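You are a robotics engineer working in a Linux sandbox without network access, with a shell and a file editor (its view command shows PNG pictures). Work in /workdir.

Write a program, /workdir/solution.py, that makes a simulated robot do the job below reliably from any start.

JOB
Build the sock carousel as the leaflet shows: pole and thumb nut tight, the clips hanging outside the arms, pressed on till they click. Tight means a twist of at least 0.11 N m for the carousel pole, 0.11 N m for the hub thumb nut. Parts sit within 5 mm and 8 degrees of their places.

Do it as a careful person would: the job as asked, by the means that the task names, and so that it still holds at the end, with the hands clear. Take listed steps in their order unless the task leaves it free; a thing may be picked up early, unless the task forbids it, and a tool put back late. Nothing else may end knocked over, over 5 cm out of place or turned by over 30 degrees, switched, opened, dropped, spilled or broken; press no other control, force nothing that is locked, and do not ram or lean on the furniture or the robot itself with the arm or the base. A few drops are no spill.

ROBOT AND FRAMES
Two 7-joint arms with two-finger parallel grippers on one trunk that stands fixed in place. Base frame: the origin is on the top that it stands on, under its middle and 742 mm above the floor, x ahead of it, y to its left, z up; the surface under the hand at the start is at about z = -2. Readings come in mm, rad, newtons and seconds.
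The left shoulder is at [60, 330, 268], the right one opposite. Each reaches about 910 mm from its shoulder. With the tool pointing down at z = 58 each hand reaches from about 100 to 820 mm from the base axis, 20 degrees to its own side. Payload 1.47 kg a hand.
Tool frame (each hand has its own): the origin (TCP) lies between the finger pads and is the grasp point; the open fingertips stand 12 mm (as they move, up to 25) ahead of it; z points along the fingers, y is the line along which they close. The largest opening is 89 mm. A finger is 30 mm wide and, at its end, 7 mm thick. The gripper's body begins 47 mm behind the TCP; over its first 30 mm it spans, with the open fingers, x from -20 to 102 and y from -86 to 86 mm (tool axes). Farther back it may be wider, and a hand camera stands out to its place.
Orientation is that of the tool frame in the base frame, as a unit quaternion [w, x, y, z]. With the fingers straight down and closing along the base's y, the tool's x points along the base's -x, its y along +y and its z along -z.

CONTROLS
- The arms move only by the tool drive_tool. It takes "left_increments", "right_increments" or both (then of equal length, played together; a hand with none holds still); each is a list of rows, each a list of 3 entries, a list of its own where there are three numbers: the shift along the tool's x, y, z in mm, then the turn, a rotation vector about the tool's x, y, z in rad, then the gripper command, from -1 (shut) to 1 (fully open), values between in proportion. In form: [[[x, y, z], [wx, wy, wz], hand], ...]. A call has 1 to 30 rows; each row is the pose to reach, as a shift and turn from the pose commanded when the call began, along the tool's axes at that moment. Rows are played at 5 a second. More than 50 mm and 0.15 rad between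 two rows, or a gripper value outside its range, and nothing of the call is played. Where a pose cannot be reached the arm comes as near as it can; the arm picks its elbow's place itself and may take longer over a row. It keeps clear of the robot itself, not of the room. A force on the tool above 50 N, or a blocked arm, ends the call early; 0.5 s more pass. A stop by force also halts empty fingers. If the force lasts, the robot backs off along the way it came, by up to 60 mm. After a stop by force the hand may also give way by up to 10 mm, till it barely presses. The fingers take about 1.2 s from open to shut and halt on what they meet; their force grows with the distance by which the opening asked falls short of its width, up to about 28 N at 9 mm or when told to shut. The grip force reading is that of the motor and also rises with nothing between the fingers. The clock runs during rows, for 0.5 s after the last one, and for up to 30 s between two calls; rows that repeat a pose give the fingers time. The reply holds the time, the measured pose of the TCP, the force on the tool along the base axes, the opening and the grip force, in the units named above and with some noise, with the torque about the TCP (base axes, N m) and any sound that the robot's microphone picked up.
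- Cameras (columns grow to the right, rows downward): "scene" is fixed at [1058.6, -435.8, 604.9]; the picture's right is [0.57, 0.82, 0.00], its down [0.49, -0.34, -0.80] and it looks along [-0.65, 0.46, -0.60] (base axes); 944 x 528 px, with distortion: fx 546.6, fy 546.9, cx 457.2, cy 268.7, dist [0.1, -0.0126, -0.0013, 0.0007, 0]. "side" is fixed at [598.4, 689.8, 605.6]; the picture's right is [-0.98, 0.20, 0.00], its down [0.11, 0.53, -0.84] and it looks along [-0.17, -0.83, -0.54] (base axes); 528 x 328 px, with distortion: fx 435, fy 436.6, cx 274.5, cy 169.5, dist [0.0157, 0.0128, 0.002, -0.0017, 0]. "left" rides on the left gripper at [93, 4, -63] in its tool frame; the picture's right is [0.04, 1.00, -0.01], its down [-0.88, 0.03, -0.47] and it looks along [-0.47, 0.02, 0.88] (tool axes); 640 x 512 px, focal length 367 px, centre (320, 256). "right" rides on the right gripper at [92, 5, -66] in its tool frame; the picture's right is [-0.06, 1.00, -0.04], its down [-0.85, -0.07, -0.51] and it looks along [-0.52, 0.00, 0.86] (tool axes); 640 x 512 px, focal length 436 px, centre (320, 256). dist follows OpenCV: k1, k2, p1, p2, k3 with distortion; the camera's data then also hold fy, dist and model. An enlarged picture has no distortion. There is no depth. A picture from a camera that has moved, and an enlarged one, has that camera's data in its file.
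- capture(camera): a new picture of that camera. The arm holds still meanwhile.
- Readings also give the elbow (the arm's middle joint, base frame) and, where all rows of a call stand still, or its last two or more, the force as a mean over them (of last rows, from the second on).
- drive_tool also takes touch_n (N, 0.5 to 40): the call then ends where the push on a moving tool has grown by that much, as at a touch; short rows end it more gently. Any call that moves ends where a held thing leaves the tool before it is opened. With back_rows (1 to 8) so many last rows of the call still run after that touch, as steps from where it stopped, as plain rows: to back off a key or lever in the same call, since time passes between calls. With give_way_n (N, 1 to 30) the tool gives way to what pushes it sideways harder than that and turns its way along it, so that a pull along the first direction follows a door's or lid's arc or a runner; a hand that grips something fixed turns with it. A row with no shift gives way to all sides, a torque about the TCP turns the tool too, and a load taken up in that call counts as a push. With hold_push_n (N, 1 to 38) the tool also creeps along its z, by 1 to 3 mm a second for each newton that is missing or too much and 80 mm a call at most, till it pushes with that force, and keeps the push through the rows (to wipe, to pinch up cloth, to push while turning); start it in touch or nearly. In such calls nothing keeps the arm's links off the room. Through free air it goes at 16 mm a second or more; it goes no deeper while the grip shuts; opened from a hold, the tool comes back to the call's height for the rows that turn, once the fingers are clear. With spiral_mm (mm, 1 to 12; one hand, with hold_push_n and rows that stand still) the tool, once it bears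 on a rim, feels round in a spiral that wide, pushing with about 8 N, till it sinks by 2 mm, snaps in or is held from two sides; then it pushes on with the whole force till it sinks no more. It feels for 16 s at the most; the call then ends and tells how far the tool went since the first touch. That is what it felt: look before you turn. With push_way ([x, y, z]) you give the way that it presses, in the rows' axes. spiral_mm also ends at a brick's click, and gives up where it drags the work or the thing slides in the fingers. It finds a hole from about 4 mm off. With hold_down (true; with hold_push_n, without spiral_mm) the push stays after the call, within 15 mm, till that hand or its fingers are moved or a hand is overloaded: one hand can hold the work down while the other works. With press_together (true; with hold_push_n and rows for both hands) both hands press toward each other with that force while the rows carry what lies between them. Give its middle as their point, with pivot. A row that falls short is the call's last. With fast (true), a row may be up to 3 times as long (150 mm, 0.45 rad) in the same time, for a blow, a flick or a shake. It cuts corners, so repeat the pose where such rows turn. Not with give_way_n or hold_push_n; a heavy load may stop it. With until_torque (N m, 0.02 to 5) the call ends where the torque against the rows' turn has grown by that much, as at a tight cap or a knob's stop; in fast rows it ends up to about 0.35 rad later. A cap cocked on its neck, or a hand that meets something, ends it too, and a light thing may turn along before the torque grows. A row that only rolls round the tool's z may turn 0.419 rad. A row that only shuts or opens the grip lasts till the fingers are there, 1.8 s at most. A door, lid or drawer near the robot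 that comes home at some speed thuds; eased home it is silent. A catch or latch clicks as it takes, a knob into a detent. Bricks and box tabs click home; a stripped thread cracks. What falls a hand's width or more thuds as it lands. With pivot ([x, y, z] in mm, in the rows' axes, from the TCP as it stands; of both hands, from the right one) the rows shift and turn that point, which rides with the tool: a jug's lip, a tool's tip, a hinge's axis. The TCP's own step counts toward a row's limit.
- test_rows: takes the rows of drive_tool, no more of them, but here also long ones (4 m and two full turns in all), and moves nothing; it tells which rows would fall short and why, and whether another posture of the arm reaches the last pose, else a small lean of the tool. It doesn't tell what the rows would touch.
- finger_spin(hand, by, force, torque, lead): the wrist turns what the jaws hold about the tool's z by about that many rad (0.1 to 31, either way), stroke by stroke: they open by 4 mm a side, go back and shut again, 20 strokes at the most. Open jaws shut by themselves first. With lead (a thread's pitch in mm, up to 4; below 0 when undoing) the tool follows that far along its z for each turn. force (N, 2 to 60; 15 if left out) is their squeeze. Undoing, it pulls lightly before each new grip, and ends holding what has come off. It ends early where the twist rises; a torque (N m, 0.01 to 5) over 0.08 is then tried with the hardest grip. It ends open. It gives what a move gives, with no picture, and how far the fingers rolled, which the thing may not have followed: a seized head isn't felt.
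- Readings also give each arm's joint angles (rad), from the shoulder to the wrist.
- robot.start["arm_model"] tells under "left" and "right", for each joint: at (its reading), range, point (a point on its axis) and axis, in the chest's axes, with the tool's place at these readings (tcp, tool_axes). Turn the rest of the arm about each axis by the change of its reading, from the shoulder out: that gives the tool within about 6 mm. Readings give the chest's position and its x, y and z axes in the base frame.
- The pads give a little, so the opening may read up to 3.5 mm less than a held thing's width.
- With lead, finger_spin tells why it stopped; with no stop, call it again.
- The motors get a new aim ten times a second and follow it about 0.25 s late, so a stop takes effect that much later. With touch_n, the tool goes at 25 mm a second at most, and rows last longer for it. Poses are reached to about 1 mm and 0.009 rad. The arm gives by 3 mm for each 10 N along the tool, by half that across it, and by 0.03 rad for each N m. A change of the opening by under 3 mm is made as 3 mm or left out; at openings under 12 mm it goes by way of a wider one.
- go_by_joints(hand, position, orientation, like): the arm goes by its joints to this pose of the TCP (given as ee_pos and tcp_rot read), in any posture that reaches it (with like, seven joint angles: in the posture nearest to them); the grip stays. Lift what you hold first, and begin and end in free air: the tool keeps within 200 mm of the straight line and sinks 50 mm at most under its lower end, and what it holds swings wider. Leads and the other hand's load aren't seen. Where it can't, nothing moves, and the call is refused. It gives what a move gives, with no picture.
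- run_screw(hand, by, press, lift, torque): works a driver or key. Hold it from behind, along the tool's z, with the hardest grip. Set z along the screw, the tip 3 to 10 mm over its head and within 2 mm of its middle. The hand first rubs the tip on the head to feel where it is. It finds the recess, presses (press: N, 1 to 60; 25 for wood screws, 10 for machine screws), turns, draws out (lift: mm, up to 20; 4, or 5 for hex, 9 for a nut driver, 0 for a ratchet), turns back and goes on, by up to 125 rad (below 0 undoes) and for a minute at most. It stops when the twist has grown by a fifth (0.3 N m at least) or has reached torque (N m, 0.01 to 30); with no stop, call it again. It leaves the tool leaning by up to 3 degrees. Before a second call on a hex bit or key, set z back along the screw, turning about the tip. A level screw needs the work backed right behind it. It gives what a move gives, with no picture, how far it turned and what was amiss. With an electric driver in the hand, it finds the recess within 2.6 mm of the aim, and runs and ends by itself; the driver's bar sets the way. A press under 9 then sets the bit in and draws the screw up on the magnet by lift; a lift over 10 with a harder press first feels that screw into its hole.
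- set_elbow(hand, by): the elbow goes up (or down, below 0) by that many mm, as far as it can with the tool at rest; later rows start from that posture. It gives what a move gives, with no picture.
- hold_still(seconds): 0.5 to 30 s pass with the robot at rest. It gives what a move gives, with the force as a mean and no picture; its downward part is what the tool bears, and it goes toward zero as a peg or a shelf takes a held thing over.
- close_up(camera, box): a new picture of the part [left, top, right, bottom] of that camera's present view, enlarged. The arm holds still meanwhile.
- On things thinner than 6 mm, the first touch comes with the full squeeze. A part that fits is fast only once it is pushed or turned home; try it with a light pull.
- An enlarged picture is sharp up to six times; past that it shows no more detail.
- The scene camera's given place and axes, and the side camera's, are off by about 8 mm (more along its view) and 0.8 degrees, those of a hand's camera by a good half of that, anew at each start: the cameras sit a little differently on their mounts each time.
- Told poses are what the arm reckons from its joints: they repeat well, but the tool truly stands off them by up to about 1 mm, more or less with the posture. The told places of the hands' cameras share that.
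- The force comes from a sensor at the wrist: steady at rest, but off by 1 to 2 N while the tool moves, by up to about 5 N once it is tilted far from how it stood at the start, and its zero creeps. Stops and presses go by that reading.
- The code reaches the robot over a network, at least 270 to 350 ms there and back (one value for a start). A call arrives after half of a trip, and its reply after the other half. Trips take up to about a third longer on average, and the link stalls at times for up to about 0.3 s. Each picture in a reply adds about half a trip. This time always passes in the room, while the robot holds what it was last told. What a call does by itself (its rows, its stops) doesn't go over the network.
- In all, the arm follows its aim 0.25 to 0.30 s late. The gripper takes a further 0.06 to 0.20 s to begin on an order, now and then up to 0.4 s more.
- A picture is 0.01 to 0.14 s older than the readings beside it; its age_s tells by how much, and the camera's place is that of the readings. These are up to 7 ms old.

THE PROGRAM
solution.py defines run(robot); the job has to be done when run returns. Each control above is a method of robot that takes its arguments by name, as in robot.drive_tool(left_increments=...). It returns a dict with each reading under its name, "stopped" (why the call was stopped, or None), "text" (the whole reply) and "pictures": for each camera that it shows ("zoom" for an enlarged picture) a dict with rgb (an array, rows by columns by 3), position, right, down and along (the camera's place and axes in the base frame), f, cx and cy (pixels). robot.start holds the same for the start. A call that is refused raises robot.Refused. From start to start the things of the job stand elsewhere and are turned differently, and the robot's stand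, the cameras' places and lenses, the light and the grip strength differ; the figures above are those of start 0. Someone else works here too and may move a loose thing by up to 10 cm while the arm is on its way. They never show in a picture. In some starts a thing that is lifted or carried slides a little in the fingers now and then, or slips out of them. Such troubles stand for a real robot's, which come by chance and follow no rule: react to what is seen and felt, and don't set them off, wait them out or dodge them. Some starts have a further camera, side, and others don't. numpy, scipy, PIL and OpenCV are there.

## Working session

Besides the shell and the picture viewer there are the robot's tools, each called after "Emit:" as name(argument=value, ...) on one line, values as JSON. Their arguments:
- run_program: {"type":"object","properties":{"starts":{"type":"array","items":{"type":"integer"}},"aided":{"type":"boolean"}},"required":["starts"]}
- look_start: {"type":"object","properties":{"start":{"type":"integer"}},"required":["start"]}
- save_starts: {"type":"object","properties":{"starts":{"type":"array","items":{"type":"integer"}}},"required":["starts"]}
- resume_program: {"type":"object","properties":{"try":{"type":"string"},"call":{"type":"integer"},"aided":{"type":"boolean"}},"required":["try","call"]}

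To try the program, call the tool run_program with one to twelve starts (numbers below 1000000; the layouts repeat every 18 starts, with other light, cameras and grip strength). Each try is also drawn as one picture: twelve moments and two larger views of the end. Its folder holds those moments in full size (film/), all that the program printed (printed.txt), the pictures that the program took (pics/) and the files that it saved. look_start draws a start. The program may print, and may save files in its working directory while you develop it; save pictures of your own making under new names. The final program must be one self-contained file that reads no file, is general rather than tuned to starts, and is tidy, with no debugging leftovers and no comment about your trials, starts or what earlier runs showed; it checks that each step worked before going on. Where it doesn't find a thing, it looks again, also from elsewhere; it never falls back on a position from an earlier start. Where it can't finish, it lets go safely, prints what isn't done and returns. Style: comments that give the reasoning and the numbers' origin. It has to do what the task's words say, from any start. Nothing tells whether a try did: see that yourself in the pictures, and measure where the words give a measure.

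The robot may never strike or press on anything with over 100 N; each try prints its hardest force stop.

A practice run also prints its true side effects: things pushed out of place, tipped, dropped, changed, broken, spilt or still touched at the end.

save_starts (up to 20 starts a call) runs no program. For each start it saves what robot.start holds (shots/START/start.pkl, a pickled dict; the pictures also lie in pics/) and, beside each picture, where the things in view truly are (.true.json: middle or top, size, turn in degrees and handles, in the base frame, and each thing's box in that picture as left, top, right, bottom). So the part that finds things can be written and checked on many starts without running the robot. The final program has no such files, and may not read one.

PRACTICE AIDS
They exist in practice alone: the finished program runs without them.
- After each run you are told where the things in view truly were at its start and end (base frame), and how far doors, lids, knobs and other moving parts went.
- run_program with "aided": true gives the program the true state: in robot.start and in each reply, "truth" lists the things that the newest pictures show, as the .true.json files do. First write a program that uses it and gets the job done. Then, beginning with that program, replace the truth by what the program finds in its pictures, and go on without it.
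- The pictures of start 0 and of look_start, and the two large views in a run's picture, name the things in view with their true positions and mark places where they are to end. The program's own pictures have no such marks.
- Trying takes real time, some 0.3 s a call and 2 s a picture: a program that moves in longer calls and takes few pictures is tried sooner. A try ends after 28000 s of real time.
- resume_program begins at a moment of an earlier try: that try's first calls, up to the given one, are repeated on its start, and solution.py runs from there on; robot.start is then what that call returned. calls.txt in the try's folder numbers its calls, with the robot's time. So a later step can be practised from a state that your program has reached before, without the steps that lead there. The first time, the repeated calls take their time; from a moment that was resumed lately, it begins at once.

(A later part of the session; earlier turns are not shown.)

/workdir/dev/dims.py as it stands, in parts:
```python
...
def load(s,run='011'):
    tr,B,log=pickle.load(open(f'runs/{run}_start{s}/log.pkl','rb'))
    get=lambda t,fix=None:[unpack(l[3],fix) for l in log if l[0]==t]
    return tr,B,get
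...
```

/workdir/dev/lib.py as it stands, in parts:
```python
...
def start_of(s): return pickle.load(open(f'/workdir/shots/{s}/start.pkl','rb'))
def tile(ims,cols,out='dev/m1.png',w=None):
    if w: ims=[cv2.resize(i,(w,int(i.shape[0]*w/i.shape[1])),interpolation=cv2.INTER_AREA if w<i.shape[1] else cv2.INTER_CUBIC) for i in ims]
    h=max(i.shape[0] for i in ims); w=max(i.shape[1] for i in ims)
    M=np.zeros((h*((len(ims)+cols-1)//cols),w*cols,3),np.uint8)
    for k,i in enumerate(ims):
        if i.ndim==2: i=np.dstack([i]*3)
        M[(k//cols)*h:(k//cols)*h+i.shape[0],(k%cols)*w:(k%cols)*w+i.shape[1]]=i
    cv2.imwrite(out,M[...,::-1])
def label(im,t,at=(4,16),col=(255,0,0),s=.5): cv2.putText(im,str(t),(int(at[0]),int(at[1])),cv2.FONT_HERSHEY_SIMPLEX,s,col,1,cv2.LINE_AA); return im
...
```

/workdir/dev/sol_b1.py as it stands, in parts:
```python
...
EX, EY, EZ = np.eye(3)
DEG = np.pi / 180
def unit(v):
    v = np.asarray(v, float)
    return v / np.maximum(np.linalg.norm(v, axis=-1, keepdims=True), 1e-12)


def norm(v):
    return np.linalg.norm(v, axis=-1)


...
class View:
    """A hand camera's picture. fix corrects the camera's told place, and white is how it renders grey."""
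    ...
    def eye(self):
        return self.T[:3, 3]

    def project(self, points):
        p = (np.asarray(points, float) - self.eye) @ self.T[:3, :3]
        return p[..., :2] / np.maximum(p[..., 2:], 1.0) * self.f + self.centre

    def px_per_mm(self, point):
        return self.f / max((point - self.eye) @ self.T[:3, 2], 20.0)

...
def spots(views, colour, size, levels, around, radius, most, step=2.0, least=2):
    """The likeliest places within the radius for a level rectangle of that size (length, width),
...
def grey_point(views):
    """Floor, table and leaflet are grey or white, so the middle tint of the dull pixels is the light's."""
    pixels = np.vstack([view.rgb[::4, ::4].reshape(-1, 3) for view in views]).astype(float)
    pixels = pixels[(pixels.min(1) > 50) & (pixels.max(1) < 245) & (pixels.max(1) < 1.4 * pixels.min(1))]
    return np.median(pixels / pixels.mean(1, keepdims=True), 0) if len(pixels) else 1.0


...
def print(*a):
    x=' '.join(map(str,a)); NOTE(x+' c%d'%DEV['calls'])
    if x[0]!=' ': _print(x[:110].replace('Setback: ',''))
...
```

```bash
cd /workdir && cat dev/mock.py; cat dev/sub.py; cat py; ls dev exp; ls shots | tr '\n' ' '
```

```text
from sv import *
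import lib
COL=dict(hub=(240,120,40),cover=(240,110,40),nut=(40,40,42),pole=(170,170,172),arm=(240,240,238),clip=(40,140,130),base=(70,72,76))
def cast(s,eye,D):
    R=s.T[:3,:3].astype('f4'); o=((eye-s.T[:3,3])@R).astype('f4'); d=D@R; d[np.abs(d)<1e-7]=1e-7; h=(s.half-.15*s.fillet).astype('f4')
    a,b=(-h-o)/d,(h-o)/d; lo=np.minimum(a,b); t=lo.max(-1); t1=np.maximum(a,b).min(-1); n=-np.sign(d)*(lo==t[...,None])
    if s.round:
        qa=(d[...,:2]**2).sum(-1); qb=d[...,:2]@o[:2]; r=np.sqrt(np.maximum(qb**2-qa*(o[:2]@o[:2]-h[0]**2),0)); tc=(-qb-r)/qa; t1=np.minimum(t1,(-qb+r)/qa)
        m=tc>t; t=np.maximum(t,tc); n[m]=((o+d*t[...,None])*(1,1,0)/h[0])[m]
    return np.where((t<t1)&(t>0),t,np.inf),n@R.T
def render(T,f,c,size,items):
    u,v=np.meshgrid(np.arange(size[0]),np.arange(size[1])); D=(np.dstack([(u-c[0])/f,(v-c[1])/f,1+0*u])@T[:3,:3].T).astype('f4')
    Z=np.full(u.shape,np.inf,'f4'); I=np.full(u.shape+(3,),140,'f4'); C=np.array(list(itertools.product((-1,1),repeat=3)))
    for s,col in items:
        p=apply(inv(T)@s.T,C*s.half)
        if p[:,2].max()<5: continue
        px=p[:,:2]/np.maximum(p[:,2:],1)*f+c; (x0,y0),(x1,y1)=np.clip([px.min(0)-1,px.max(0)+2],0,size).astype(int)
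        if x1<=x0 or y1<=y0: continue
        A=np.s_[y0:y1,x0:x1]
        if s.hole: I[A][s.distance(T[:3,3]+D[A]*np.minimum(Z[A],1e4)[...,None])<.02]*=.4; continue
        t,n=cast(s,T[:3,3],D[A]); m=t<Z[A]; Z[A][m]=t[m]; I[A][m]=np.outer(.68+.32*n[m]@unit((.3,.4,.85)),col)
    return np.uint8(cv2.GaussianBlur(I,(0,0),.6))
class Mock:
    class Refused(Exception): pass
    def __init__(s,n,events=''):
        s.start=start_of(n%18); tr,w,_=data(n); s.w=w; w.kinds=make_kinds(w.scale); s.ev=events; s.rng=np.random.default_rng(n); s.t=0; s.pics=0; s.calls=0
        w.furniture=placed([x.scaled(w.scale) for x in board_solids()],w.board)+placed([leaflet_solid()],w.leaflet)
        w.parts=[Part(w.kinds['base'],w.base,'fitted')]+[Part(w.kinds[k],T) for k,T in pickle.load(open(f'dev/parts{n}.pkl','rb'))]
        if w.lacks('hub'): w.parts.append(Part(w.kinds['hub'],shift(*[t for t in tr if t['name']=='arm hub'][0]['centre'])@shift(z=-10*w.scale)))
        for t in tr:
            p=min(w.having(NAMES[t['name']]),key=lambda p:norm(p.middle-t['centre'])); R=p.T
            if t['tilt'] in (0,90): R=frame((0,0,0),EZ if t['tilt']==0 else p.T[:3,2]*(1,1,0),p.T[:3,0])
            p.T=pose(R[:3,:3],t['centre'])@shift(*-p.kind.shape.middle)
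        s.H={k:Hand(s,k,w) for k in ('left','right')}; s.H['left'].other=s.H['right']; s.H['right'].other=s.H['left']
        for h in s.H.values(): h.cmd=h.T; h.twist=0
        for p in w.parts: p.h=None
    def reply(s,dt,**k):
        s.t+=dt+.35; s.calls+=1; r=dict(stopped=None,t=s.t); r.update(k)
        if s.calls>4000: raise SystemExit('too many calls')
        for n,h in s.H.items():
            x,y,z,w=Rotation.from_matrix(h.T[:3,:3]).as_quat()
            r.update({n+'_ee_pos':h.T[:3,3].copy(),n+'_tcp_rot':[w,x,y,z],n+'_joint angles':h.q,n+'_finger_gap':h.gap,n+'_contact_force':h.force,n+'_torque':(0,0,h.twist)})
        return r
    def pic(s,h,f,c):
        w=s.w; T=h.T@h.mount; s.pics+=1; s.t+=.5
        it=[(w.furniture[0],(215,180,140))]+[(x,(150,105,75)) for x in w.furniture[1:-1]]+[(w.furniture[-1],(250,250,250))]+[(x,(25,25,25)) for x in h.solids()[:-2]+h.other.solids()]
        it+=[(x,np.multiply(COL[p.kind.name],1-.25*(k>0)*(p.kind.name=='base'))) for p in w.parts for k,y in enumerate(p.kind.shape.solids) for x in [y.placed(p.T)]]
        return dict(rgb=render(T,f,c,h.size,it),position=T[:3,3],along=T[:3,2],right=T[:3,0],f=f,cx=c[0],cy=c[1])
    def capture(s,camera): h=s.H[camera]; return dict(pictures={camera:s.pic(h,h.f,h.centre)})
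    def close_up(s,camera,box):
        h=s.H[camera]; k=h.size[0]/(box[2]-box[0]); return dict(pictures=dict(zoom=s.pic(h,h.f*k,(h.centre-box[:2])*k)))
    def bump(s,h,Q,what):
        w=s.w; skip=[p for p in w.parts if p in (h.load,h.other.load)]; T=h.chain.tcp(Q)
        c=min(room(carried(h.balls(h.gap,True),T),w.solids(skip)+h.other.solids()).min(),h.clearance(Q,w.solids(skip),arm_only=True).min())
        if what=='go' and h.load: c=min(c,room(carried(h.load.kind.balls,T@h.hold),w.solids(skip)).min())
        if c<-.7: note('!!BUMP',what,c,h.T[:3,3])
    def go_by_joints(s,hand,position,orientation,like):
        h=s.H[hand]; q=np.array(like); s.bump(h,np.linspace(h.q,q,12),'go'); dt=1+np.abs(q-h.q).max(); h.q=q; h.cmd=h.T=h.chain.tcp(q)[0]; h.force=np.zeros(3); p=h.load
        if p:
            assert p.h is None,'carried while on seat'
            if 's' in s.ev and s.rng.random()<.15:
                P=shift(z=18); h.hold=P@shift(*s.rng.normal(0,2,3)*(1,0,1))@turn(EY,s.rng.normal(0,.08))@inv(P)@h.hold; note('!!slide')
            p.T=h.T@h.hold
            if 'd' in s.ev and s.rng.random()<.06:
                note('!!drop'); h.load=None; h.gap=0; T=s.w.board@shift(*s.rng.uniform((120,10),(300,50)))@turn(EZ,s.rng.uniform(0,6))@turn(EX,np.pi/2*(p.kind.name in('arm','clip','pole')))@shift(*-p.kind.shape.middle)
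                p.T=shift(z=s.w.board[2,3]-min(x.low[2] for x in placed(p.kind.solids,T)))@T
        elif 'm' in s.ev:
            for p in s.w.parts[1:]:
                if p.h is None and p is not h.other.load and norm(p.middle-h.T[:3,3])<70 and p.kind.round and p.kind.name!='pole' and s.rng.random()<.4:
                    note('!!moved'); p.T=shift(*(apply(s.w.board,(*s.rng.uniform((-90,95),(90,115)),0))-p.middle)[:2])@p.T
        return s.reply(dt)
    def seat(s,p): return p.parent.T@p.seat
    def shut(s,h,g):
        if h.load:
            if g<h.gap+1: return
            p=h.load; h.load=None; h.twist=0
            if p.h is not None:
                if p.kind.name!='arm': p.h=min(p.h,p.rest)
                p.T=shift(z=p.h)@(frame(s.seat(p)[:3,3],EZ,p.T[:3,0]) if p.kind.round else s.seat(p)); p.state='fitted'
            elif p is not h.other.load and p.middle[2]>s.w.table+60: note('!!LET GO IN THE AIR'); p.T=shift(z=-900)@p.T
        elif g<h.gap:
            P=np.array(list(itertools.product(np.linspace(-14,14,15),np.arange(-h.gap/2,h.gap/2,.25),tip_reach(h.gap)-np.linspace(0,30,16))))
            for p in s.w.parts[1:]:
                if norm(p.middle-h.T[:3,3])<130:
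                    y=P[np.min([x.distance(apply(h.T,P)) for x in p.solids()],0)<0,1]
                    if len(y):
                        h.load=p; h.hold=inv(h.T)@p.T; g=np.ptp(y)-.7
                        if p.h is None: h.hold=shift(y=-(y.min()+y.max())/2)@h.hold; p.T=h.T@h.hold
                        else: p.state='loose'
                        break
        h.gap=g
    def drive_tool(s,touch_n=None,**k):
        (n,rows),=k.items(); h=s.H[n[:-11]]; w=s.w; out={}; last=(np.zeros(3),np.zeros(3)); assert 0<len(rows)<=30
        for d,r,g in rows: assert norm(np.array(d)-last[0])<=50 and norm(np.array(r)-last[1])<=.15,'row too long'; last=d,r
        old=h.T; h.cmd=h.cmd@pose(rot(r),d); T=shift(*s.rng.normal(0,.2,3))@h.cmd; p=h.load; F=0
        def yielding(p,H):
            nonlocal out
            if p.kind.name=='arm': p.h=max(0,min(p.h,H+min(18,1.3*(14-p.h))/1.5,max(H,14))); return p.h
            if p.kind.name=='clip' and p.rest and (p.rest-H)*1.5>p.click: p.rest=0; out['heard']='snap'
            p.h=max(H,p.rest); return p.h
        if p and p is not h.other.load:
            X=T@h.hold; j=JOINTS[p.kind.name]; e=j.entry*w.scale; dz=0
            if p.h is None:
                seats,G=free_seats(w,p.kind); i=min(range(len(G)),key=lambda i:norm((G[i]-X)[:3,3]),default=None)
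                if i is not None and norm((G[i]-X)[:2,3])<8 and (X-G[i])[2,3]<e:
                    if norm((G[i]-X)[:2,3])<.8*j.capture: p.parent,p.seat=seats[i]; p.h=e; p.rest=dict(pole=3.5,nut=8.7,clip=1).get(p.kind.name,0); p.click=s.rng.uniform(15,33)
                    else: dz=e-(X-G[i])[2,3]
                elif T[2,3]<old[2,3]-3: dz=max(0,w.board[2,3]-apply(X,p.kind.shape.core)[:,2].min())
            if p.h is not None:
                H=(X-s.seat(p))[2,3]
                if H>e: p.h=None
                else: dz=max(0,yielding(p,H)-H)
                if p.rest==0 and p.kind.name in('pole','nut'): h.twist+=.3*r[2]
            T=shift(z=dz)@T; F=1.5*dz; p.T=T@h.hold
        elif h.gap<1:
            tip=apply(T,(0,0,tip_reach(0)))
            for x in w.parts:
                if x.h is not None and x.kind.name in('arm','clip') and norm((tip-x.T[:3,3])[:2])<9:
                    H=tip[2]-s.seat(x)[2,3]-dict(arm=10,clip=13)[x.kind.name]*w.scale
                    if H<x.h: dz=yielding(x,H)-H; T=shift(z=dz)@T; F=1.5*dz; x.T=shift(z=x.h)@s.seat(x)
        if touch_n and F>touch_n: h.cmd=T; F=0; out['stopped']='touch'
        q=h.q
        for t in (.25,.5,.75,1): (q,),(ok,)=h.chain.solve(between(old,T,t),[q],margin=0)
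        if not ok: note('!!UNREACHABLE',q)
        h.q,h.T,h.force=q,T,F*EZ; s.shut(h,(g+1)*44.5); s.bump(h,q[None],'drive'); return s.reply(.5+.2*len(rows),**out)
    def finger_spin(s,hand,by,force,torque,lead):
        h=s.H[hand]; s.shut(h,0); p=h.load; d=min(p.rest,by/6.28*lead); p.rest-=d; p.h=p.rest; h.cmd=h.T=shift(z=-d)@h.T; s.shut(h,h.gap+8)
        return s.reply(14*d,stopped=None if p.rest else 'twist')
def play(n):
    m=Mock(n,''.join(a[1:] for a in sys.argv if a[0]=='+')); log=open(f'dev/mock{n}.txt','w',buffering=1); out=lib.NOTE; t=time.time()
    def w(x,*a):
        x=' '.join((x,)+a); log.write(x+'\n')
        if x.startswith(('!!','Setb','Not f','set down')) or x.startswith('seize') and ' left ' in x: out(x.replace('Setback: ','')[:40 if x[0]!='s' else 19])
    lib.NOTE=lib.print=w; lib.CLOCK=lambda:'%d s'%m.t
    def quick(h):
        DEV.update(hand=h,dir=f'/tmp/mock{n}/',n=0); os.makedirs(DEV['dir'],exist_ok=True); sc=h.scene; sc.__dict__.update({k:v for k,v in m.w.__dict__.items()}); h.calibrated=True
        sc.parts=[Part(p.kind,shift(*m.rng.normal(0,1,3)*(1,1,.3))@p.T,p.state) for p in m.w.parts]; h.other.rest(); return h
    if 'full' not in sys.argv: lib.survey=quick
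    run(m); out('sim %d s, cpu %d s, %d pics, %d calls, H %s'%(m.t,time.time()-t,m.pics,m.calls,[p.kind.name for p in m.w.parts[1:] if p.h!=0]))
if __name__=='__main__': each(play)
def sub(f,a,b,n=1):
    import glob
    f,=glob.glob(f'/workdir/src/{f}*') if '/' not in f else [f]
    s=open(f).read(); assert s.count(a)>=1,(f,a); open(f,'w').write(s.replace(a,b) if n==0 else s.replace(a,b,n))
def redo(f,a,z,b):
    """replace from marker a up to (not including) marker z"""
    import glob
    f,=glob.glob(f'/workdir/src/{f}*') if '/' not in f else [f]
    s=open(f).read(); i=s.index(a); j=s.index(z,i+1) if z else len(s); open(f,'w').write(s[:i]+b+s[j:])
#!/bin/sh
export OMP_NUM_THREADS=1 OPENBLAS_NUM_THREADS=1 PYTHONPATH=/workdir/dev:$PYTHONPATH PYTHONDONTWRITEBYTECODE=1
exec python3 "$@"
dev:
base16.pkl
base3.pkl
cal16.pkl
cal3.pkl
cand36.pkl
cand37.pkl
cand40.pkl
cand41.pkl
cand46.pkl
cand51.pkl
cl.sh
clipside.png
col.py
cs.sh
dims.py
dims2.py
fix36.pkl
fix37.pkl
fix38.pkl
fix39.pkl
fix40.pkl
fix41.pkl
fix43.pkl
fix44.pkl
fix46.pkl
fix47.pkl
fix49.pkl
fix50.pkl
fix51.pkl
fx36.pkl
fx37.pkl
fx38.pkl
fx39.pkl
fx40.pkl
fx41.pkl
fx43.pkl
fx44.pkl
fx46.pkl
fx47.pkl
fx49.pkl
fx50.pkl
fx51.pkl
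holds.py
lib.py
look.py
m1.png
m2.png
mock.py
mock36.txt
mock37.txt
mock38.txt
mock39.txt
mock40.txt
mock41.txt
mock43.txt
mock44.txt
mock46.txt
mock47.txt
mock49.txt
mock50.txt
mock51.txt
mockall.txt
montage.py
note.py
ov_arm.py
parts36.pkl
parts37.pkl
parts38.pkl
parts39.pkl
parts40.pkl
parts41.pkl
parts43.pkl
parts44.pkl
parts46.pkl
parts47.pkl
parts49.pkl
parts50.pkl
parts51.pkl
rv.py
selfc.py
showlog.py
sol_b1.py
spin.py
src_bak1
stats.py
sub.py
sv.py
t2.py
t3.py
t4.py
t_board.py
t_cal.py
t_fx.py
t_parts.py
truths.py
why.py

exp:
base0.py
base1.py
base2.py
base3.py
e1.py
e10.py
e11.py
e12.py
e13.py
e14.py
e15.py
e2.py
e3.py
e4.py
e5.py
e6.py
e7.py
e8.py
e9.py
real.py
0 1 10 11 12 13 14 15 16 17 2 3 4 5 6 7 8 9 
```

View /workdir/start0/pics/000_scene.png

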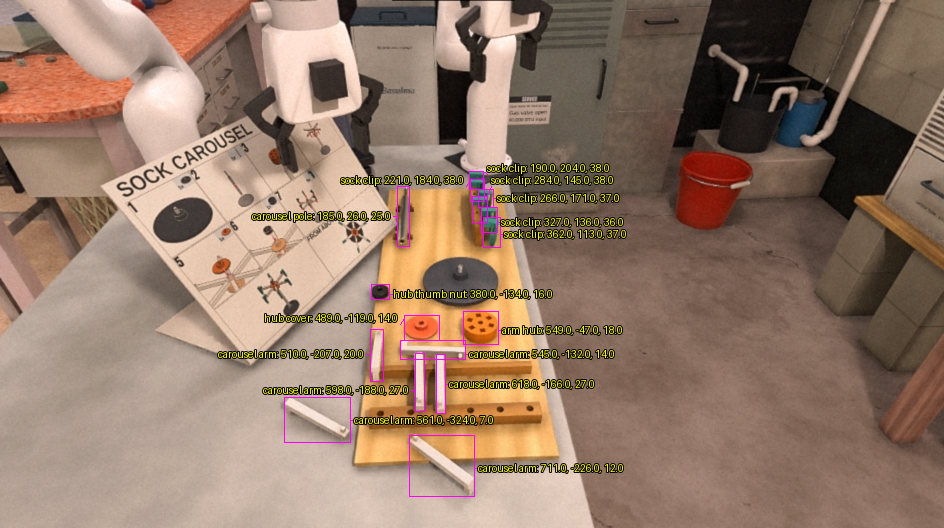

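```bash
cd /workdir && cp -r src dev/src_bak2 && cat dev/lib.py dev/sv.py dev/look.py dev/rv.py dev/selfc.py dev/cl.sh; ls runs | tail -14; ls runs/027_start56 | head -8; ls runs/027_start56/pics | head -8; cat runs/027_start56/pics/000_scene.json
```

```text
import glob,pickle,sys,os,json,time
os.chdir("/workdir"); sys.path.insert(0,"/workdir/dev")
for f in sorted(glob.glob('/workdir/src/*_*.py')): exec(compile(open(f).read(),f,'exec'))
from truths import truth as true_things
np.set_printoptions(precision=2,suppress=True,linewidth=180)
def start_of(s): return pickle.load(open(f'/workdir/shots/{s}/start.pkl','rb'))
def tile(ims,cols,out='dev/m1.png',w=None):
    if w: ims=[cv2.resize(i,(w,int(i.shape[0]*w/i.shape[1])),interpolation=cv2.INTER_AREA if w<i.shape[1] else cv2.INTER_CUBIC) for i in ims]
    h=max(i.shape[0] for i in ims); w=max(i.shape[1] for i in ims)
    M=np.zeros((h*((len(ims)+cols-1)//cols),w*cols,3),np.uint8)
    for k,i in enumerate(ims):
        if i.ndim==2: i=np.dstack([i]*3)
        M[(k//cols)*h:(k//cols)*h+i.shape[0],(k%cols)*w:(k%cols)*w+i.shape[1]]=i
    cv2.imwrite(out,M[...,::-1])
def label(im,t,at=(4,16),col=(255,0,0),s=.5): cv2.putText(im,str(t),(int(at[0]),int(at[1])),cv2.FONT_HERSHEY_SIMPLEX,s,col,1,cv2.LINE_AA); return im
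def unpack(p,fix=None):
    v=View(p,fix,p.get('white',1.0),[Solid(*b) for b in p['blockers']])
    if fix is None: v.T=p['T']
    return v
def draw(view,shape,T,im=None,S=1.0,others=(),col=None,within=0.4):
    if im is None: im=cv2.resize(view.rgb,None,fx=S,fy=S,interpolation=cv2.INTER_CUBIC)
    vis=shape.visible(view,T,others)
    if len(vis[0])<4: return im
    e=Edges(view,shape,T,within,vis)
    for p,ok in zip((e.pixels+.5)*S-.5,(e.strength>.3)&(np.abs(e.offset)<e.reach)):
        cv2.circle(im,(int(p[0]*16),int(p[1]*16)),18,col or ((0,255,0) if ok else (255,0,255)),-1,cv2.LINE_AA,4)
    return im
exec(open("/workdir/dev/note.py").read())
from dims import *
ALL=[36,37,38,39,40,41,43,44,46,47,49,50,51]
NAMES={'arm hub':'hub','hub cover':'cover','carousel arm':'arm','carousel pole':'pole','hub thumb nut':'nut','sock clip':'clip'}
def data(s):
    tr,B,get=load(s,'024' if s==36 else '025'); fix,scale=pickle.load(open(f'dev/fix{s}.pkl','rb'))
    V=get('survey',fix)+get('over',fix)
    sc=Scene(); sc.scale=scale; sc.board,sc.base,sc.leaflet=B['board'],B['base'],B['leaflet']
    if os.path.exists(f'dev/fx{s}.pkl'):
        sc.board,sc.base,sc.leaflet,sc.table,f=pickle.load(open(f'dev/fx{s}.pkl','rb')); sc.furniture=[Solid(*x) for x in f]
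    return tr,sc,V
def ortho(V,T,x,y,z,step=1.):
    X,Y=np.meshgrid(np.arange(*x,step),np.arange(y[1],y[0],-step)); P=apply(T,np.dstack([X,Y,0*X+z])); acc=0;n=0
    for v in V:
        p=v.project(P); w=v.clear_at(p)/norm(P-v.eye)**6*1e15; acc=acc+v.sample(p)*w[...,None]; n=n+w
    return np.uint8(np.clip(acc/np.maximum(n,1e-9)[...,None],0,255))
def each(f,starts=None):
    import multiprocessing as mp
    starts=starts or [int(a) for a in sys.argv[1:] if a.isdigit()] or ALL
    global _f; _f=f; cv2.setNumThreads(1)
    with mp.get_context('fork').Pool(2) as p: res=p.map(_one,starts,1)
    for s,(o,r) in zip(starts,res): print(s,' | '.join(o))
    return [r for o,r in res]
def _one(s):
    import lib; o=[]; lib.NOTE=o.append
    try: return o,_f(s)
    except Exception:
        import traceback; return o+[traceback.format_exc()[-700:]],None
from lib import *
def rundir(d): return f'/tmp/mock{d[1:]}/' if d[0]=='m' else sorted(glob.glob(f'/workdir/runs/*{d}' if '_' in d else f'/workdir/runs/*_start{d}'))[-1]+'/'
def look(d,n,hands=False):
    P,name,T,st=pickle.load(open(rundir(d)+f'look{n}.pkl','rb'))
    V=[unpack(dict(p,rgb=cv2.imdecode(p['jpg'],1))) for p in P]; sc=Scene.__new__(Scene); H=[]
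    if hands:
        class R: start=start_of(int(rundir(d)[:-1].split('start')[-1].split('mock')[-1])%18)
        H=[Hand(R,k,sc) for k in ('right','left')]; H[0].other,H[1].other=H[::-1]
    RESTORE(st,sc,H); k=sc.kinds[name]; part=min(sc.having(name),key=lambda p:norm(p.middle-apply(T,k.shape.middle))-1e4*(p.state=='held'))
    return (V,part,T,sc,*H)
if __name__=='__main__':
    ims=[]; a=[x for x in sys.argv[1:] if x[0]!='-']
    for x in a:
        d,n=x.split(':'); V,p,T,sc=look(d,n)
        ims+=[label(v.rgb.copy() if '-raw' in sys.argv else draw(v,p.kind.shape,T,others=sc.solids([p])),x) for v in V]
    tile(ims,min(3,len(ims)),w=None if len(ims)<3 else 480)
from look import *
from sv import each,NAMES
def runviews(s,upto=200):
    d=rundir(str(s)); V=[]; side='right'
    def pic(f): p=json.load(open(f[:-3]+'json')); p['rgb']=cv2.imread(f)[...,::-1]; return p
    st=start_of(int(d[:-1].split('start')[-1])%18); w,x,y,z=st['right_tcp_rot']; T=pose(Rotation.from_quat([x,y,z,w]).as_matrix(),st['right_ee_pos'])
    m=inv(T)@View(st['pictures']['right']).told
    for f in sorted(glob.glob(d+'pics/*.png'),key=lambda f:int(os.path.basename(f).split('_')[0])):
        n=int(os.path.basename(f).split('_')[0])
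        if 0<n<=upto:
            v=View(pic(f)); v.blockers=placed(finger_solids(89),v.told@inv(m)); v.n=n; v.zoom='zoom' in f; V.append(v)
    w=grey_point(V[:7])
    for v in V: v.white=w
    return V
def truths(s):
    T={}
    for f in glob.glob(rundir(str(s))+'pics/000_*true.json'): T.update({(t['name'],tuple(t['centre'])):t for t in json.load(open(f))})
    return list(T.values())
from look import *
import re
for d in sorted(glob.glob('runs/027_*/')):
    s=d[14:16]; L=open(d+'log.txt').read().split('\n'); last=None
    for i,l in enumerate(L):
        if l.startswith('inspect'): n=l.split('#')[1].split()[0]
        if l.startswith('seize arm'):
            sh=[x for x in L[i+1:i+4] if x.startswith('  shut')]
            if not sh: continue
            v=[np.array(x.split(),float) for x in re.findall(r'\[(.*?)\]',l)]; short=np.array(re.findall(r'\[(.*?)\]',sh[0])[0].split(),float)
            V,p,T,sc,R,Lh=look(s,n,True)
            if p.middle[0]>215 or l==last: continue
            last=l; h=R if ' right ' in l else Lh; tool=T@frame(v[0],v[1],v[2])@shift(z=-short[2])
            B=carried(h.balls(20,True),[tool])[0]; rad=norm(B[:,:2]-R.chain.shoulder[:2])-B[:,3]; j=rad.argmin()
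            q=h.chain.postures([tool])[0]; A=h.chain.balls(q[0])[0]; J=LINK_BALLS[:,0]; A0=R.chain.balls(q[0] if h is R else R.rest_posture())[0]
            print(s,h.name,'short %.0f'%short[2],'tcp',tool[:3,3].round(),'min radial %.0f'%rad[j],'z %.0f'%B[j,2],'in tool',apply(inv(tool),B[j,:3]).round(),'tool-link',[int(room_between(B[None],A0[None,J==k])[0]) for k in range(4)],'wrist-link',[int(room_between(A[None,J>=6],A0[None,J==k])[0]) for k in range(4)])
#!/bin/sh
# cl.sh START PATTERN FROM COUNT : log lines after the first match
f=$(ls -d /workdir/runs/*_start$1 | tail -1)/log.txt
awk "/$2/{p=1} p" $f | grep -v "^    \. \|^  refit\|still there" | sed 's/ slid .* #/ #/; s/grasp \[/g[/; s/stopped.*got//; s/ q \[.*//' | tail -n +${3:-1} | head -${4:-50} | cut -c1-150
025_start51
026_start16
027_start54
027_start55
027_start56
027_start57
027_start59
027_start61
027_start64
027_start65
027_start67
027_start69
027_start70
027_start71
calls.txt
film
film.png
log.txt
look1.pkl
look10.pkl
look11.pkl
look12.pkl
000_left.json
000_left.png
000_right.json
000_right.png
000_scene.json
000_scene.png
000_side.json
000_side.png
{"position": [970.6, -670.9, 880.7], "right": [0.5382, 0.8428, 0.0], "down": [0.6882, -0.4394, -0.5773], "along": [-0.4866, 0.3107, -0.8165], "f": 578.3, "cx": 471.8, "cy": 255.1, "fy": 580.4, "dist": [0.0852, -0.0158, 0.002, 0.0001, 0], "model": "radial", "age_s": 0.1}
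```

```bash
cd /workdir && cat dev/truths.py | head -20; cat > /tmp/t1.py <<'E'
from lib import *
ims=[]
for s in range(18):
    st=start_of(s); p=st['pictures']['scene']; v=View(p)
    tr=true_things(s)
    # base: find with spots
    v.white=grey_point([v])
    c=np.mean([t['centre'] for t in tr if t['name'] in('arm hub','hub cover','carousel pole','sock clip','carousel arm')],0)
    sp=spots([v],dark,[132],[10,20],c,200,1,4,1)
    b=sp[0][1][:3,3]
    im=v.rgb.copy()
    ring=np.array([b+(110*np.cos(a),110*np.sin(a),235) for a in np.linspace(0,6.28,40)]+[b+z*EZ for z in range(0,290,10)])
    px=v.project(ring)
    for x in px: cv2.circle(im,tuple(map(int,x)),2,(255,0,255),-1)
    d=v.eye-b-230*EZ
    print(s,'side' in st['pictures'],b.round(),v.eye.round(),'f %d'%v.f,'dist %d el %d'%(norm(d),np.arcsin(unit(d)[2])/DEG),'px/mm %.2f'%v.px_per_mm(b+230*EZ),'top row %d'%px[:,1].min(),v.size)
    ims.append(label(im,s,s=1,at=(5,30)))
tile(ims,4,w=480)
E
./py /tmp/t1.py
```

```text
import json,glob,pickle
def truth(s):
    th={}
    for f in sorted(glob.glob(f'/workdir/shots/{s}/pics/*.true.json')):
        for t in json.load(open(f))['things']:
            th[(t['name'],tuple(t.get('centre',t.get('top',[0]))))]=t
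    return list(th.values())
if __name__=='__main__':
  for s in range(18):
    T=truth(s)
    d=pickle.load(open(f'shots/{s}/start.pkl','rb'))
    print('--',s,'f',d['pictures']['left']['f'],d['pictures']['right']['f'],d['pictures']['left']['rgb'].shape, d['left_ee_pos'],d['right_ee_pos'])
    for n in sorted(set(t['name'] for t in T)):
        L=[t for t in T if t['name']==n]
        if n=='sock clip' and s>2: 
            print('  ',n,L[0]['size'],' '.join(f"y{t['yaw']:.0f}t{t['tilt']}" for t in L)); continue
        print('  ',n[-5:],[int(x) for x in L[0]['size']],' '.join(f"{[int(x) for x in t['centre']]}y{t['yaw']:.0f}t{t['tilt']}".replace(' ','') for t in L))
0 True [452.  -9.  20.] [1059. -436.  605.] f 546 dist 822 el 25 px/mm 0.68 top row 125 [944 528]
1 True [ 502. -315.   20.] [1029. -866. 1081.] f 698 dist 1128 el 47 px/mm 0.62 top row 169 [944 528]
2 True [ 539. -361.   20.] [1116. -710.  753.] f 598 dist 841 el 36 px/mm 0.72 top row 163 [944 528]
3 True [ 507. -313.   20.] [1196. -581. 1134.] f 705 dist 1152 el 50 px/mm 0.61 top row 159 [944 528]
4 True [ 524. -243.   10.] [1357. -696.  858.] f 705 dist 1132 el 33 px/mm 0.63 top row 167 [944 528]
5 True [ 542. -337.   10.] [1292. -989.  777.] f 712 dist 1129 el 28 px/mm 0.63 top row 184 [944 528]
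6 True [ 510. -315.   10.] [ 948. -661.  802.] f 586 dist 792 el 45 px/mm 0.75 top row 115 [944 528]
7 True [ 596. -309.   20.] [ 709. -904.  772.] f 572 dist 798 el 40 px/mm 0.72 top row 128 [944 528]
8 True [ 459. -329.   20.] [1176. -717.  698.] f 555 dist 929 el 28 px/mm 0.61 top row 136 [944 528]
9 True [ 572. -257.   20.] [1241. -393.  681.] f 577 dist 807 el 32 px/mm 0.72 top row 154 [944 528]
10 True [ 435. -230.   20.] [1069.   38.  710.] f 587 dist 827 el 33 px/mm 0.72 top row 150 [944 528]
11 True [ 504. -366.   20.] [1115. -682.  664.] f 603 dist 802 el 31 px/mm 0.76 top row 125 [944 528]
12 True [ 521. -358.   20.] [ 1247. -1073.   758.] f 705 dist 1138 el 26 px/mm 0.62 top row 173 [944 528]
13 True [ 525. -241.   20.] [1055. -625.  873.] f 484 dist 903 el 43 px/mm 0.55 top row 128 [944 528]
14 True [ 508. -326.   20.] [1056. -906.  679.] f 667 dist 905 el 28 px/mm 0.75 top row 110 [944 528]
15 True [ 522. -166.   20.] [1116. -522.  727.] f 643 dist 840 el 34 px/mm 0.77 top row 133 [944 528]
16 True [ 522. -238.   20.] [1088. -494.  790.] f 549 dist 823 el 40 px/mm 0.67 top row 160 [944 528]
17 True [ 511. -327.   20.] [1096. -745.  662.] f 595 dist 828 el 29 px/mm 0.72 top row 153 [944 528]
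```

View /workdir/dev/m1.png

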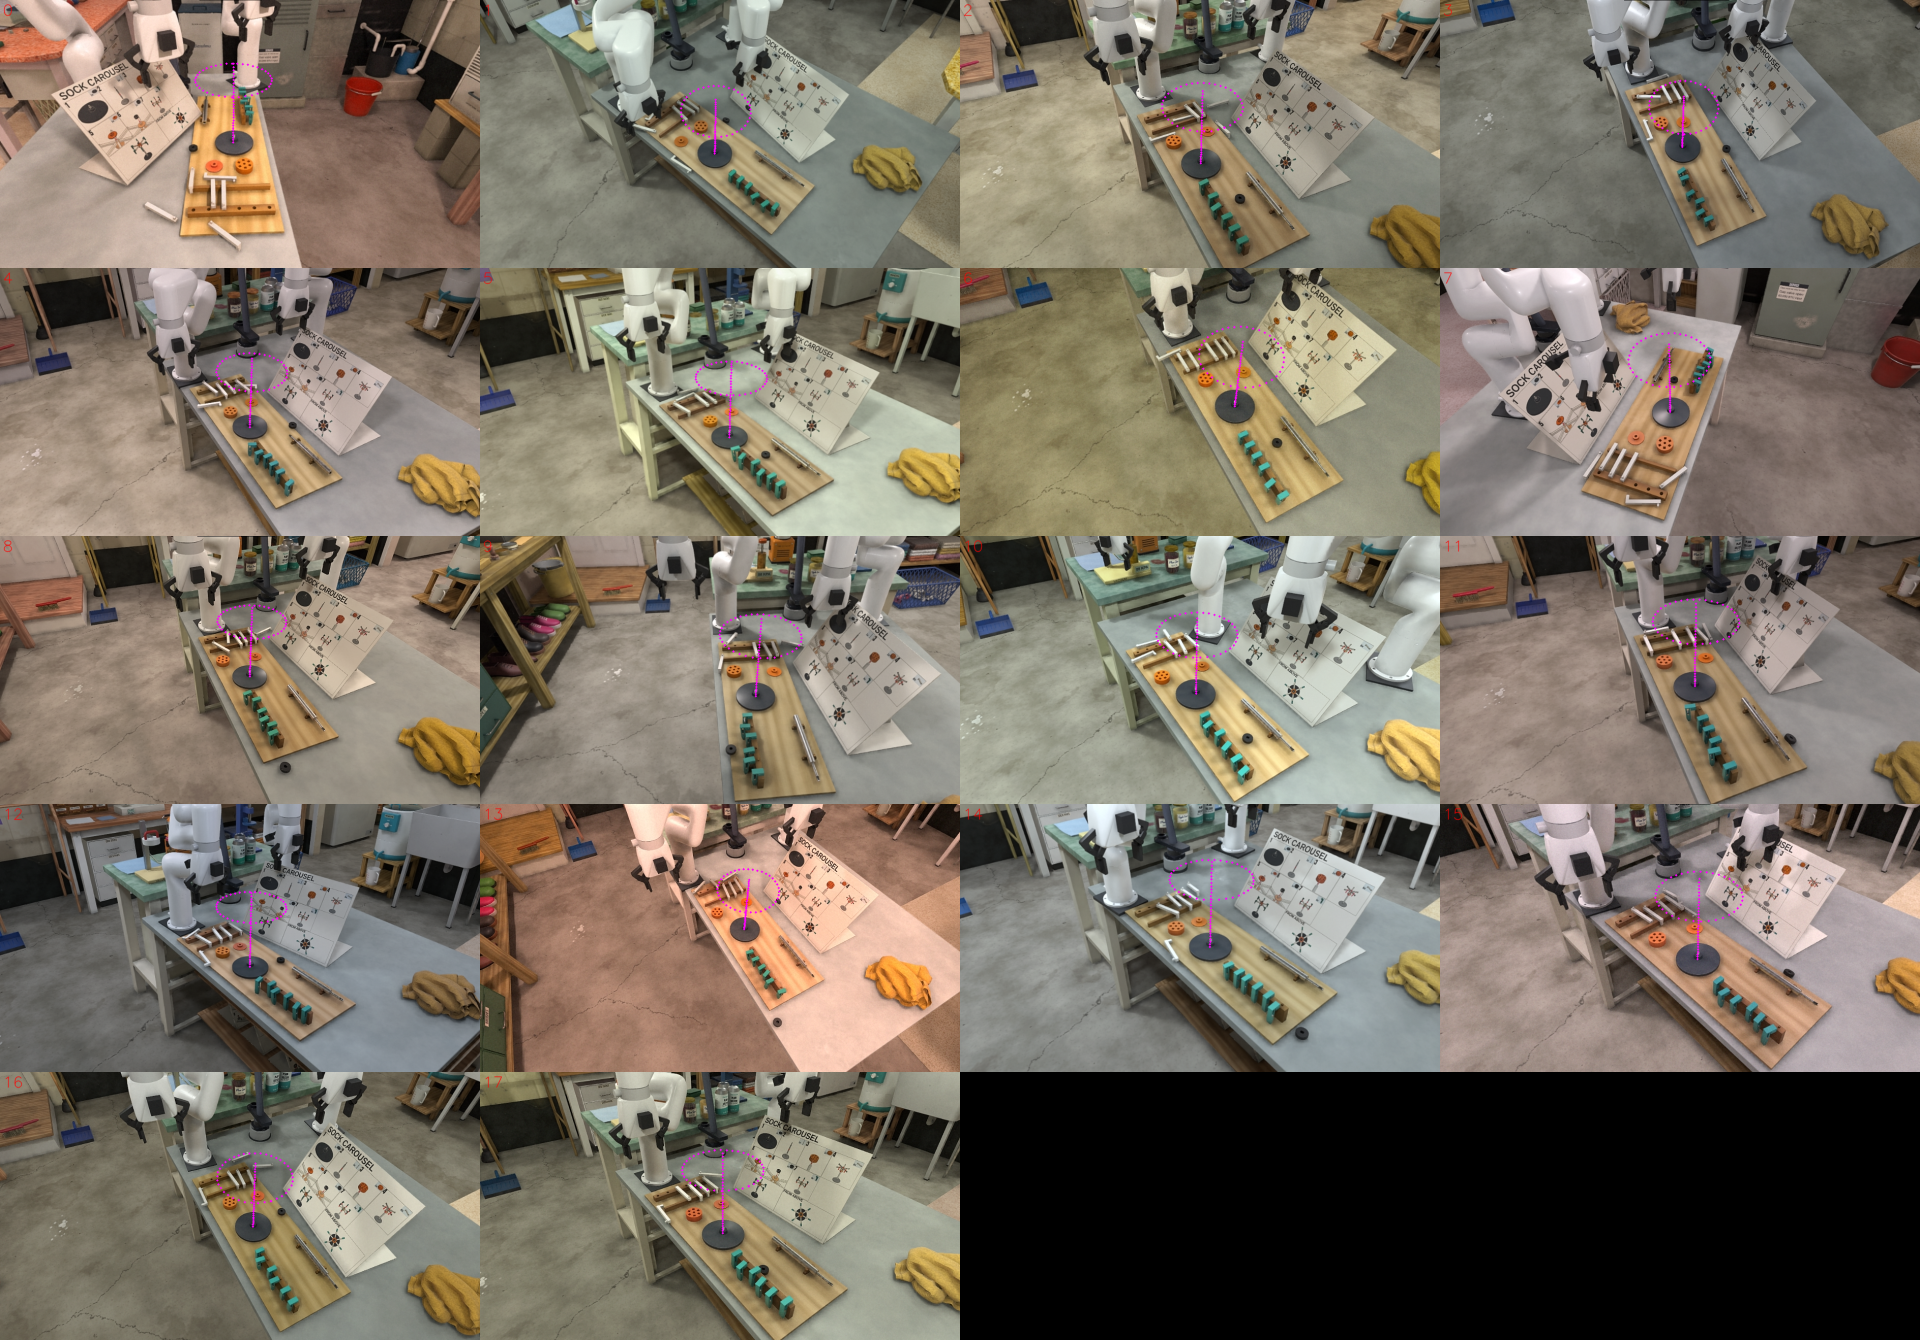

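```bash
cd /workdir && cat dev/spin.py; timeout 200 ./py dev/spin.py 2>&1 | cut -c1-420 | head -30
```

```text
from look import *
def spin(V,sc):
    hub=sc.having('hub','fitted')[0]; arms=sc.having('arm','fitted')
    A=np.arange(-40,40,1.); S=[shift(*hub.middle)@turn(EZ,a*DEG)@shift(*-hub.middle) for a in A]
    f=[sum(edge_counts(V,p.kind.shape,s@p.T,1.0,())[0] for p in arms[:3]+[hub]) for s in S]
    return A[np.argmax(f)]
for s in sys.argv[1:]:
    out=[]
    for l in open(rundir(s)+'log.txt'):
        if l.startswith('put arm'): k=0
        if l.startswith('seize'): k=-9
        if l.startswith('  hold arm'): k+=1
        if l.startswith('  seat arm') or l.startswith('  hold arm') and k>=1:
            n=l.split('#')[1].split()[0]; V,p,T,sc=look(s,n); h=sc.having('hub')[0]
            out.append(('| S' if 'seat' in l else 'h')+'%s:%.0f'%(n,azimuth(h.T[:3,0])/DEG+spin(V[:1],sc)))
    print(s,' '.join(out))
```

```bash
cd /workdir && python3 - <<'E'
import glob,json
n=0
for f in sorted(glob.glob('runs/0[0-2][0-6]_*/pics/*zoom.json'))+sorted(glob.glob('runs/0[01][7-9]_*/pics/*zoom.json')):
    p=json.load(open(f))
    if p['position'][0]>900 and p['position'][2]>580:
        n+=1
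        if n%6==1: print(f,p['f'],p['cx'],p['cy'],p['along'])
print(n)
E
python3 -c "
import json;print(json.load(open('/workdir/shots/1/pics/000_scene.true.json'))['things'][0]); print([t['name'] for t in json.load(open('/workdir/shots/1/pics/000_scene.true.json'))['things']])"
```

```text
runs/003_start15/pics/001_zoom.json 1214.1 162.5 439.5 [-0.6481, 0.3618, -0.6701]
runs/003_start15/pics/007_zoom.json 2808.2 -208.5 330.4 [-0.6481, 0.3618, -0.6701]
runs/004_start15/pics/006_zoom.json 3830.9 -906.0 -457.6 [-0.6481, 0.3618, -0.6701]
runs/004_start15/pics/013_zoom.json 2436.8 201.4 67.4 [-0.6703, 0.3739, -0.641]
runs/008_start4/pics/035_zoom.json 1168.9 330.6 451.4 [-0.7247, 0.3432, -0.5976]
runs/017_start16/pics/348_zoom.json 2662.0 229.1 240.1 [-0.7681, 0.2955, -0.5681]
35
{'name': 'arm hub', 'centre': [362.0, -226.0, 14.0], 'size': [53.0, 53.0, 19.0], 'yaw': -77.0, 'tilt': 0, 'foot_top_z': [4.0, 23.0], 'box': [421, 237, 447, 263]}
['arm hub', 'hub cover', 'carousel arm', 'carousel arm', 'carousel arm', 'carousel arm', 'carousel arm', 'carousel arm', 'carousel pole', 'hub thumb nut', 'sock clip', 'sock clip', 'sock clip', 'sock clip', 'sock clip', 'sock clip']
```

```bash
cd /workdir && (timeout 400 ./py dev/spin.py 54 55 56 64 & timeout 400 ./py dev/spin.py 69 70 71 65; wait) 2>&1 | sed 's/[hS][0-9]*://g' | cut -c1-400; ./py - <<'E'
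from lib import *
F=[]
for f in sorted(glob.glob('runs/01[0-9]_*/pics/*zoom.json'))+sorted(glob.glob('runs/02[0-6]_*/pics/*zoom.json')):
    p=json.load(open(f))
    if p['position'][0]>900 and p['position'][2]>580: F.append(f[:-4]+'png')
print(F)
tile([cv2.imread(f)[...,::-1] for f in F[:2]+F[-2:]],2)
E
```

```text
69 -133 -170 | -132 -130 -130 | -130 -160 -129 | -129 -130 -131 | -129 -131 -131 | -128 -127 -128 -93 157 169 155 154 -156 -156 | -158
70 -138 -145 | -136 -136 -134 | -137 -136 -136 | -136 -135 -135 | -136 -137 -174 -137 | -135 -134 -110 -110 -134 | -137
71 -134 -165 | -137 -98 -147 | -135 -135 -136 | -135 -136 -136 | -137 -135 -135 | -138 -138 -138 -138 | -136
65 -19 -19 | -18 -18 -18 | -18 -18 -18 -19 -38 | -21 -20 -19 -19 | -20 -20 -20 | -19
54 110 111 | 109 111 111 111 | 114 114 112 | 109 109 110 | 113 112 112 | 112 111 111 | 114
55 -149 -147 -149 | -147 -147 -147 | -149 -151 -152 | -148 -149 -149 | -149 -148 -147 | -150 -151 -151 -150 -151 | -151
56 -178 -174 -190 | -175 -177 -178 | -178 -178 -178 | -179 -181 -182 | -178 -178 -178 | -176 -177 -177 -177 | -177
64 -127 -91 -128 -126 | -126 -126 -126 | -126 -127 -127 | -129 -128 -169 -148 -148 -151 -158 -159 | -161 -160 -160 | -161 -152 -152 -145 98 99 | 95 96 73
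['runs/017_start16/pics/208_zoom.png', 'runs/017_start16/pics/209_zoom.png', 'runs/017_start16/pics/262_zoom.png', 'runs/017_start16/pics/263_zoom.png', 'runs/017_start16/pics/347_zoom.png', 'runs/017_start16/pics/348_zoom.png', 'runs/019_start16/pics/588_zoom.png', 'runs/019_start16/pics/589_zoom.png', 'runs/019_start16/pics/634_zoom.png', 'runs/019_start16/pics/635_zoom.png']
```

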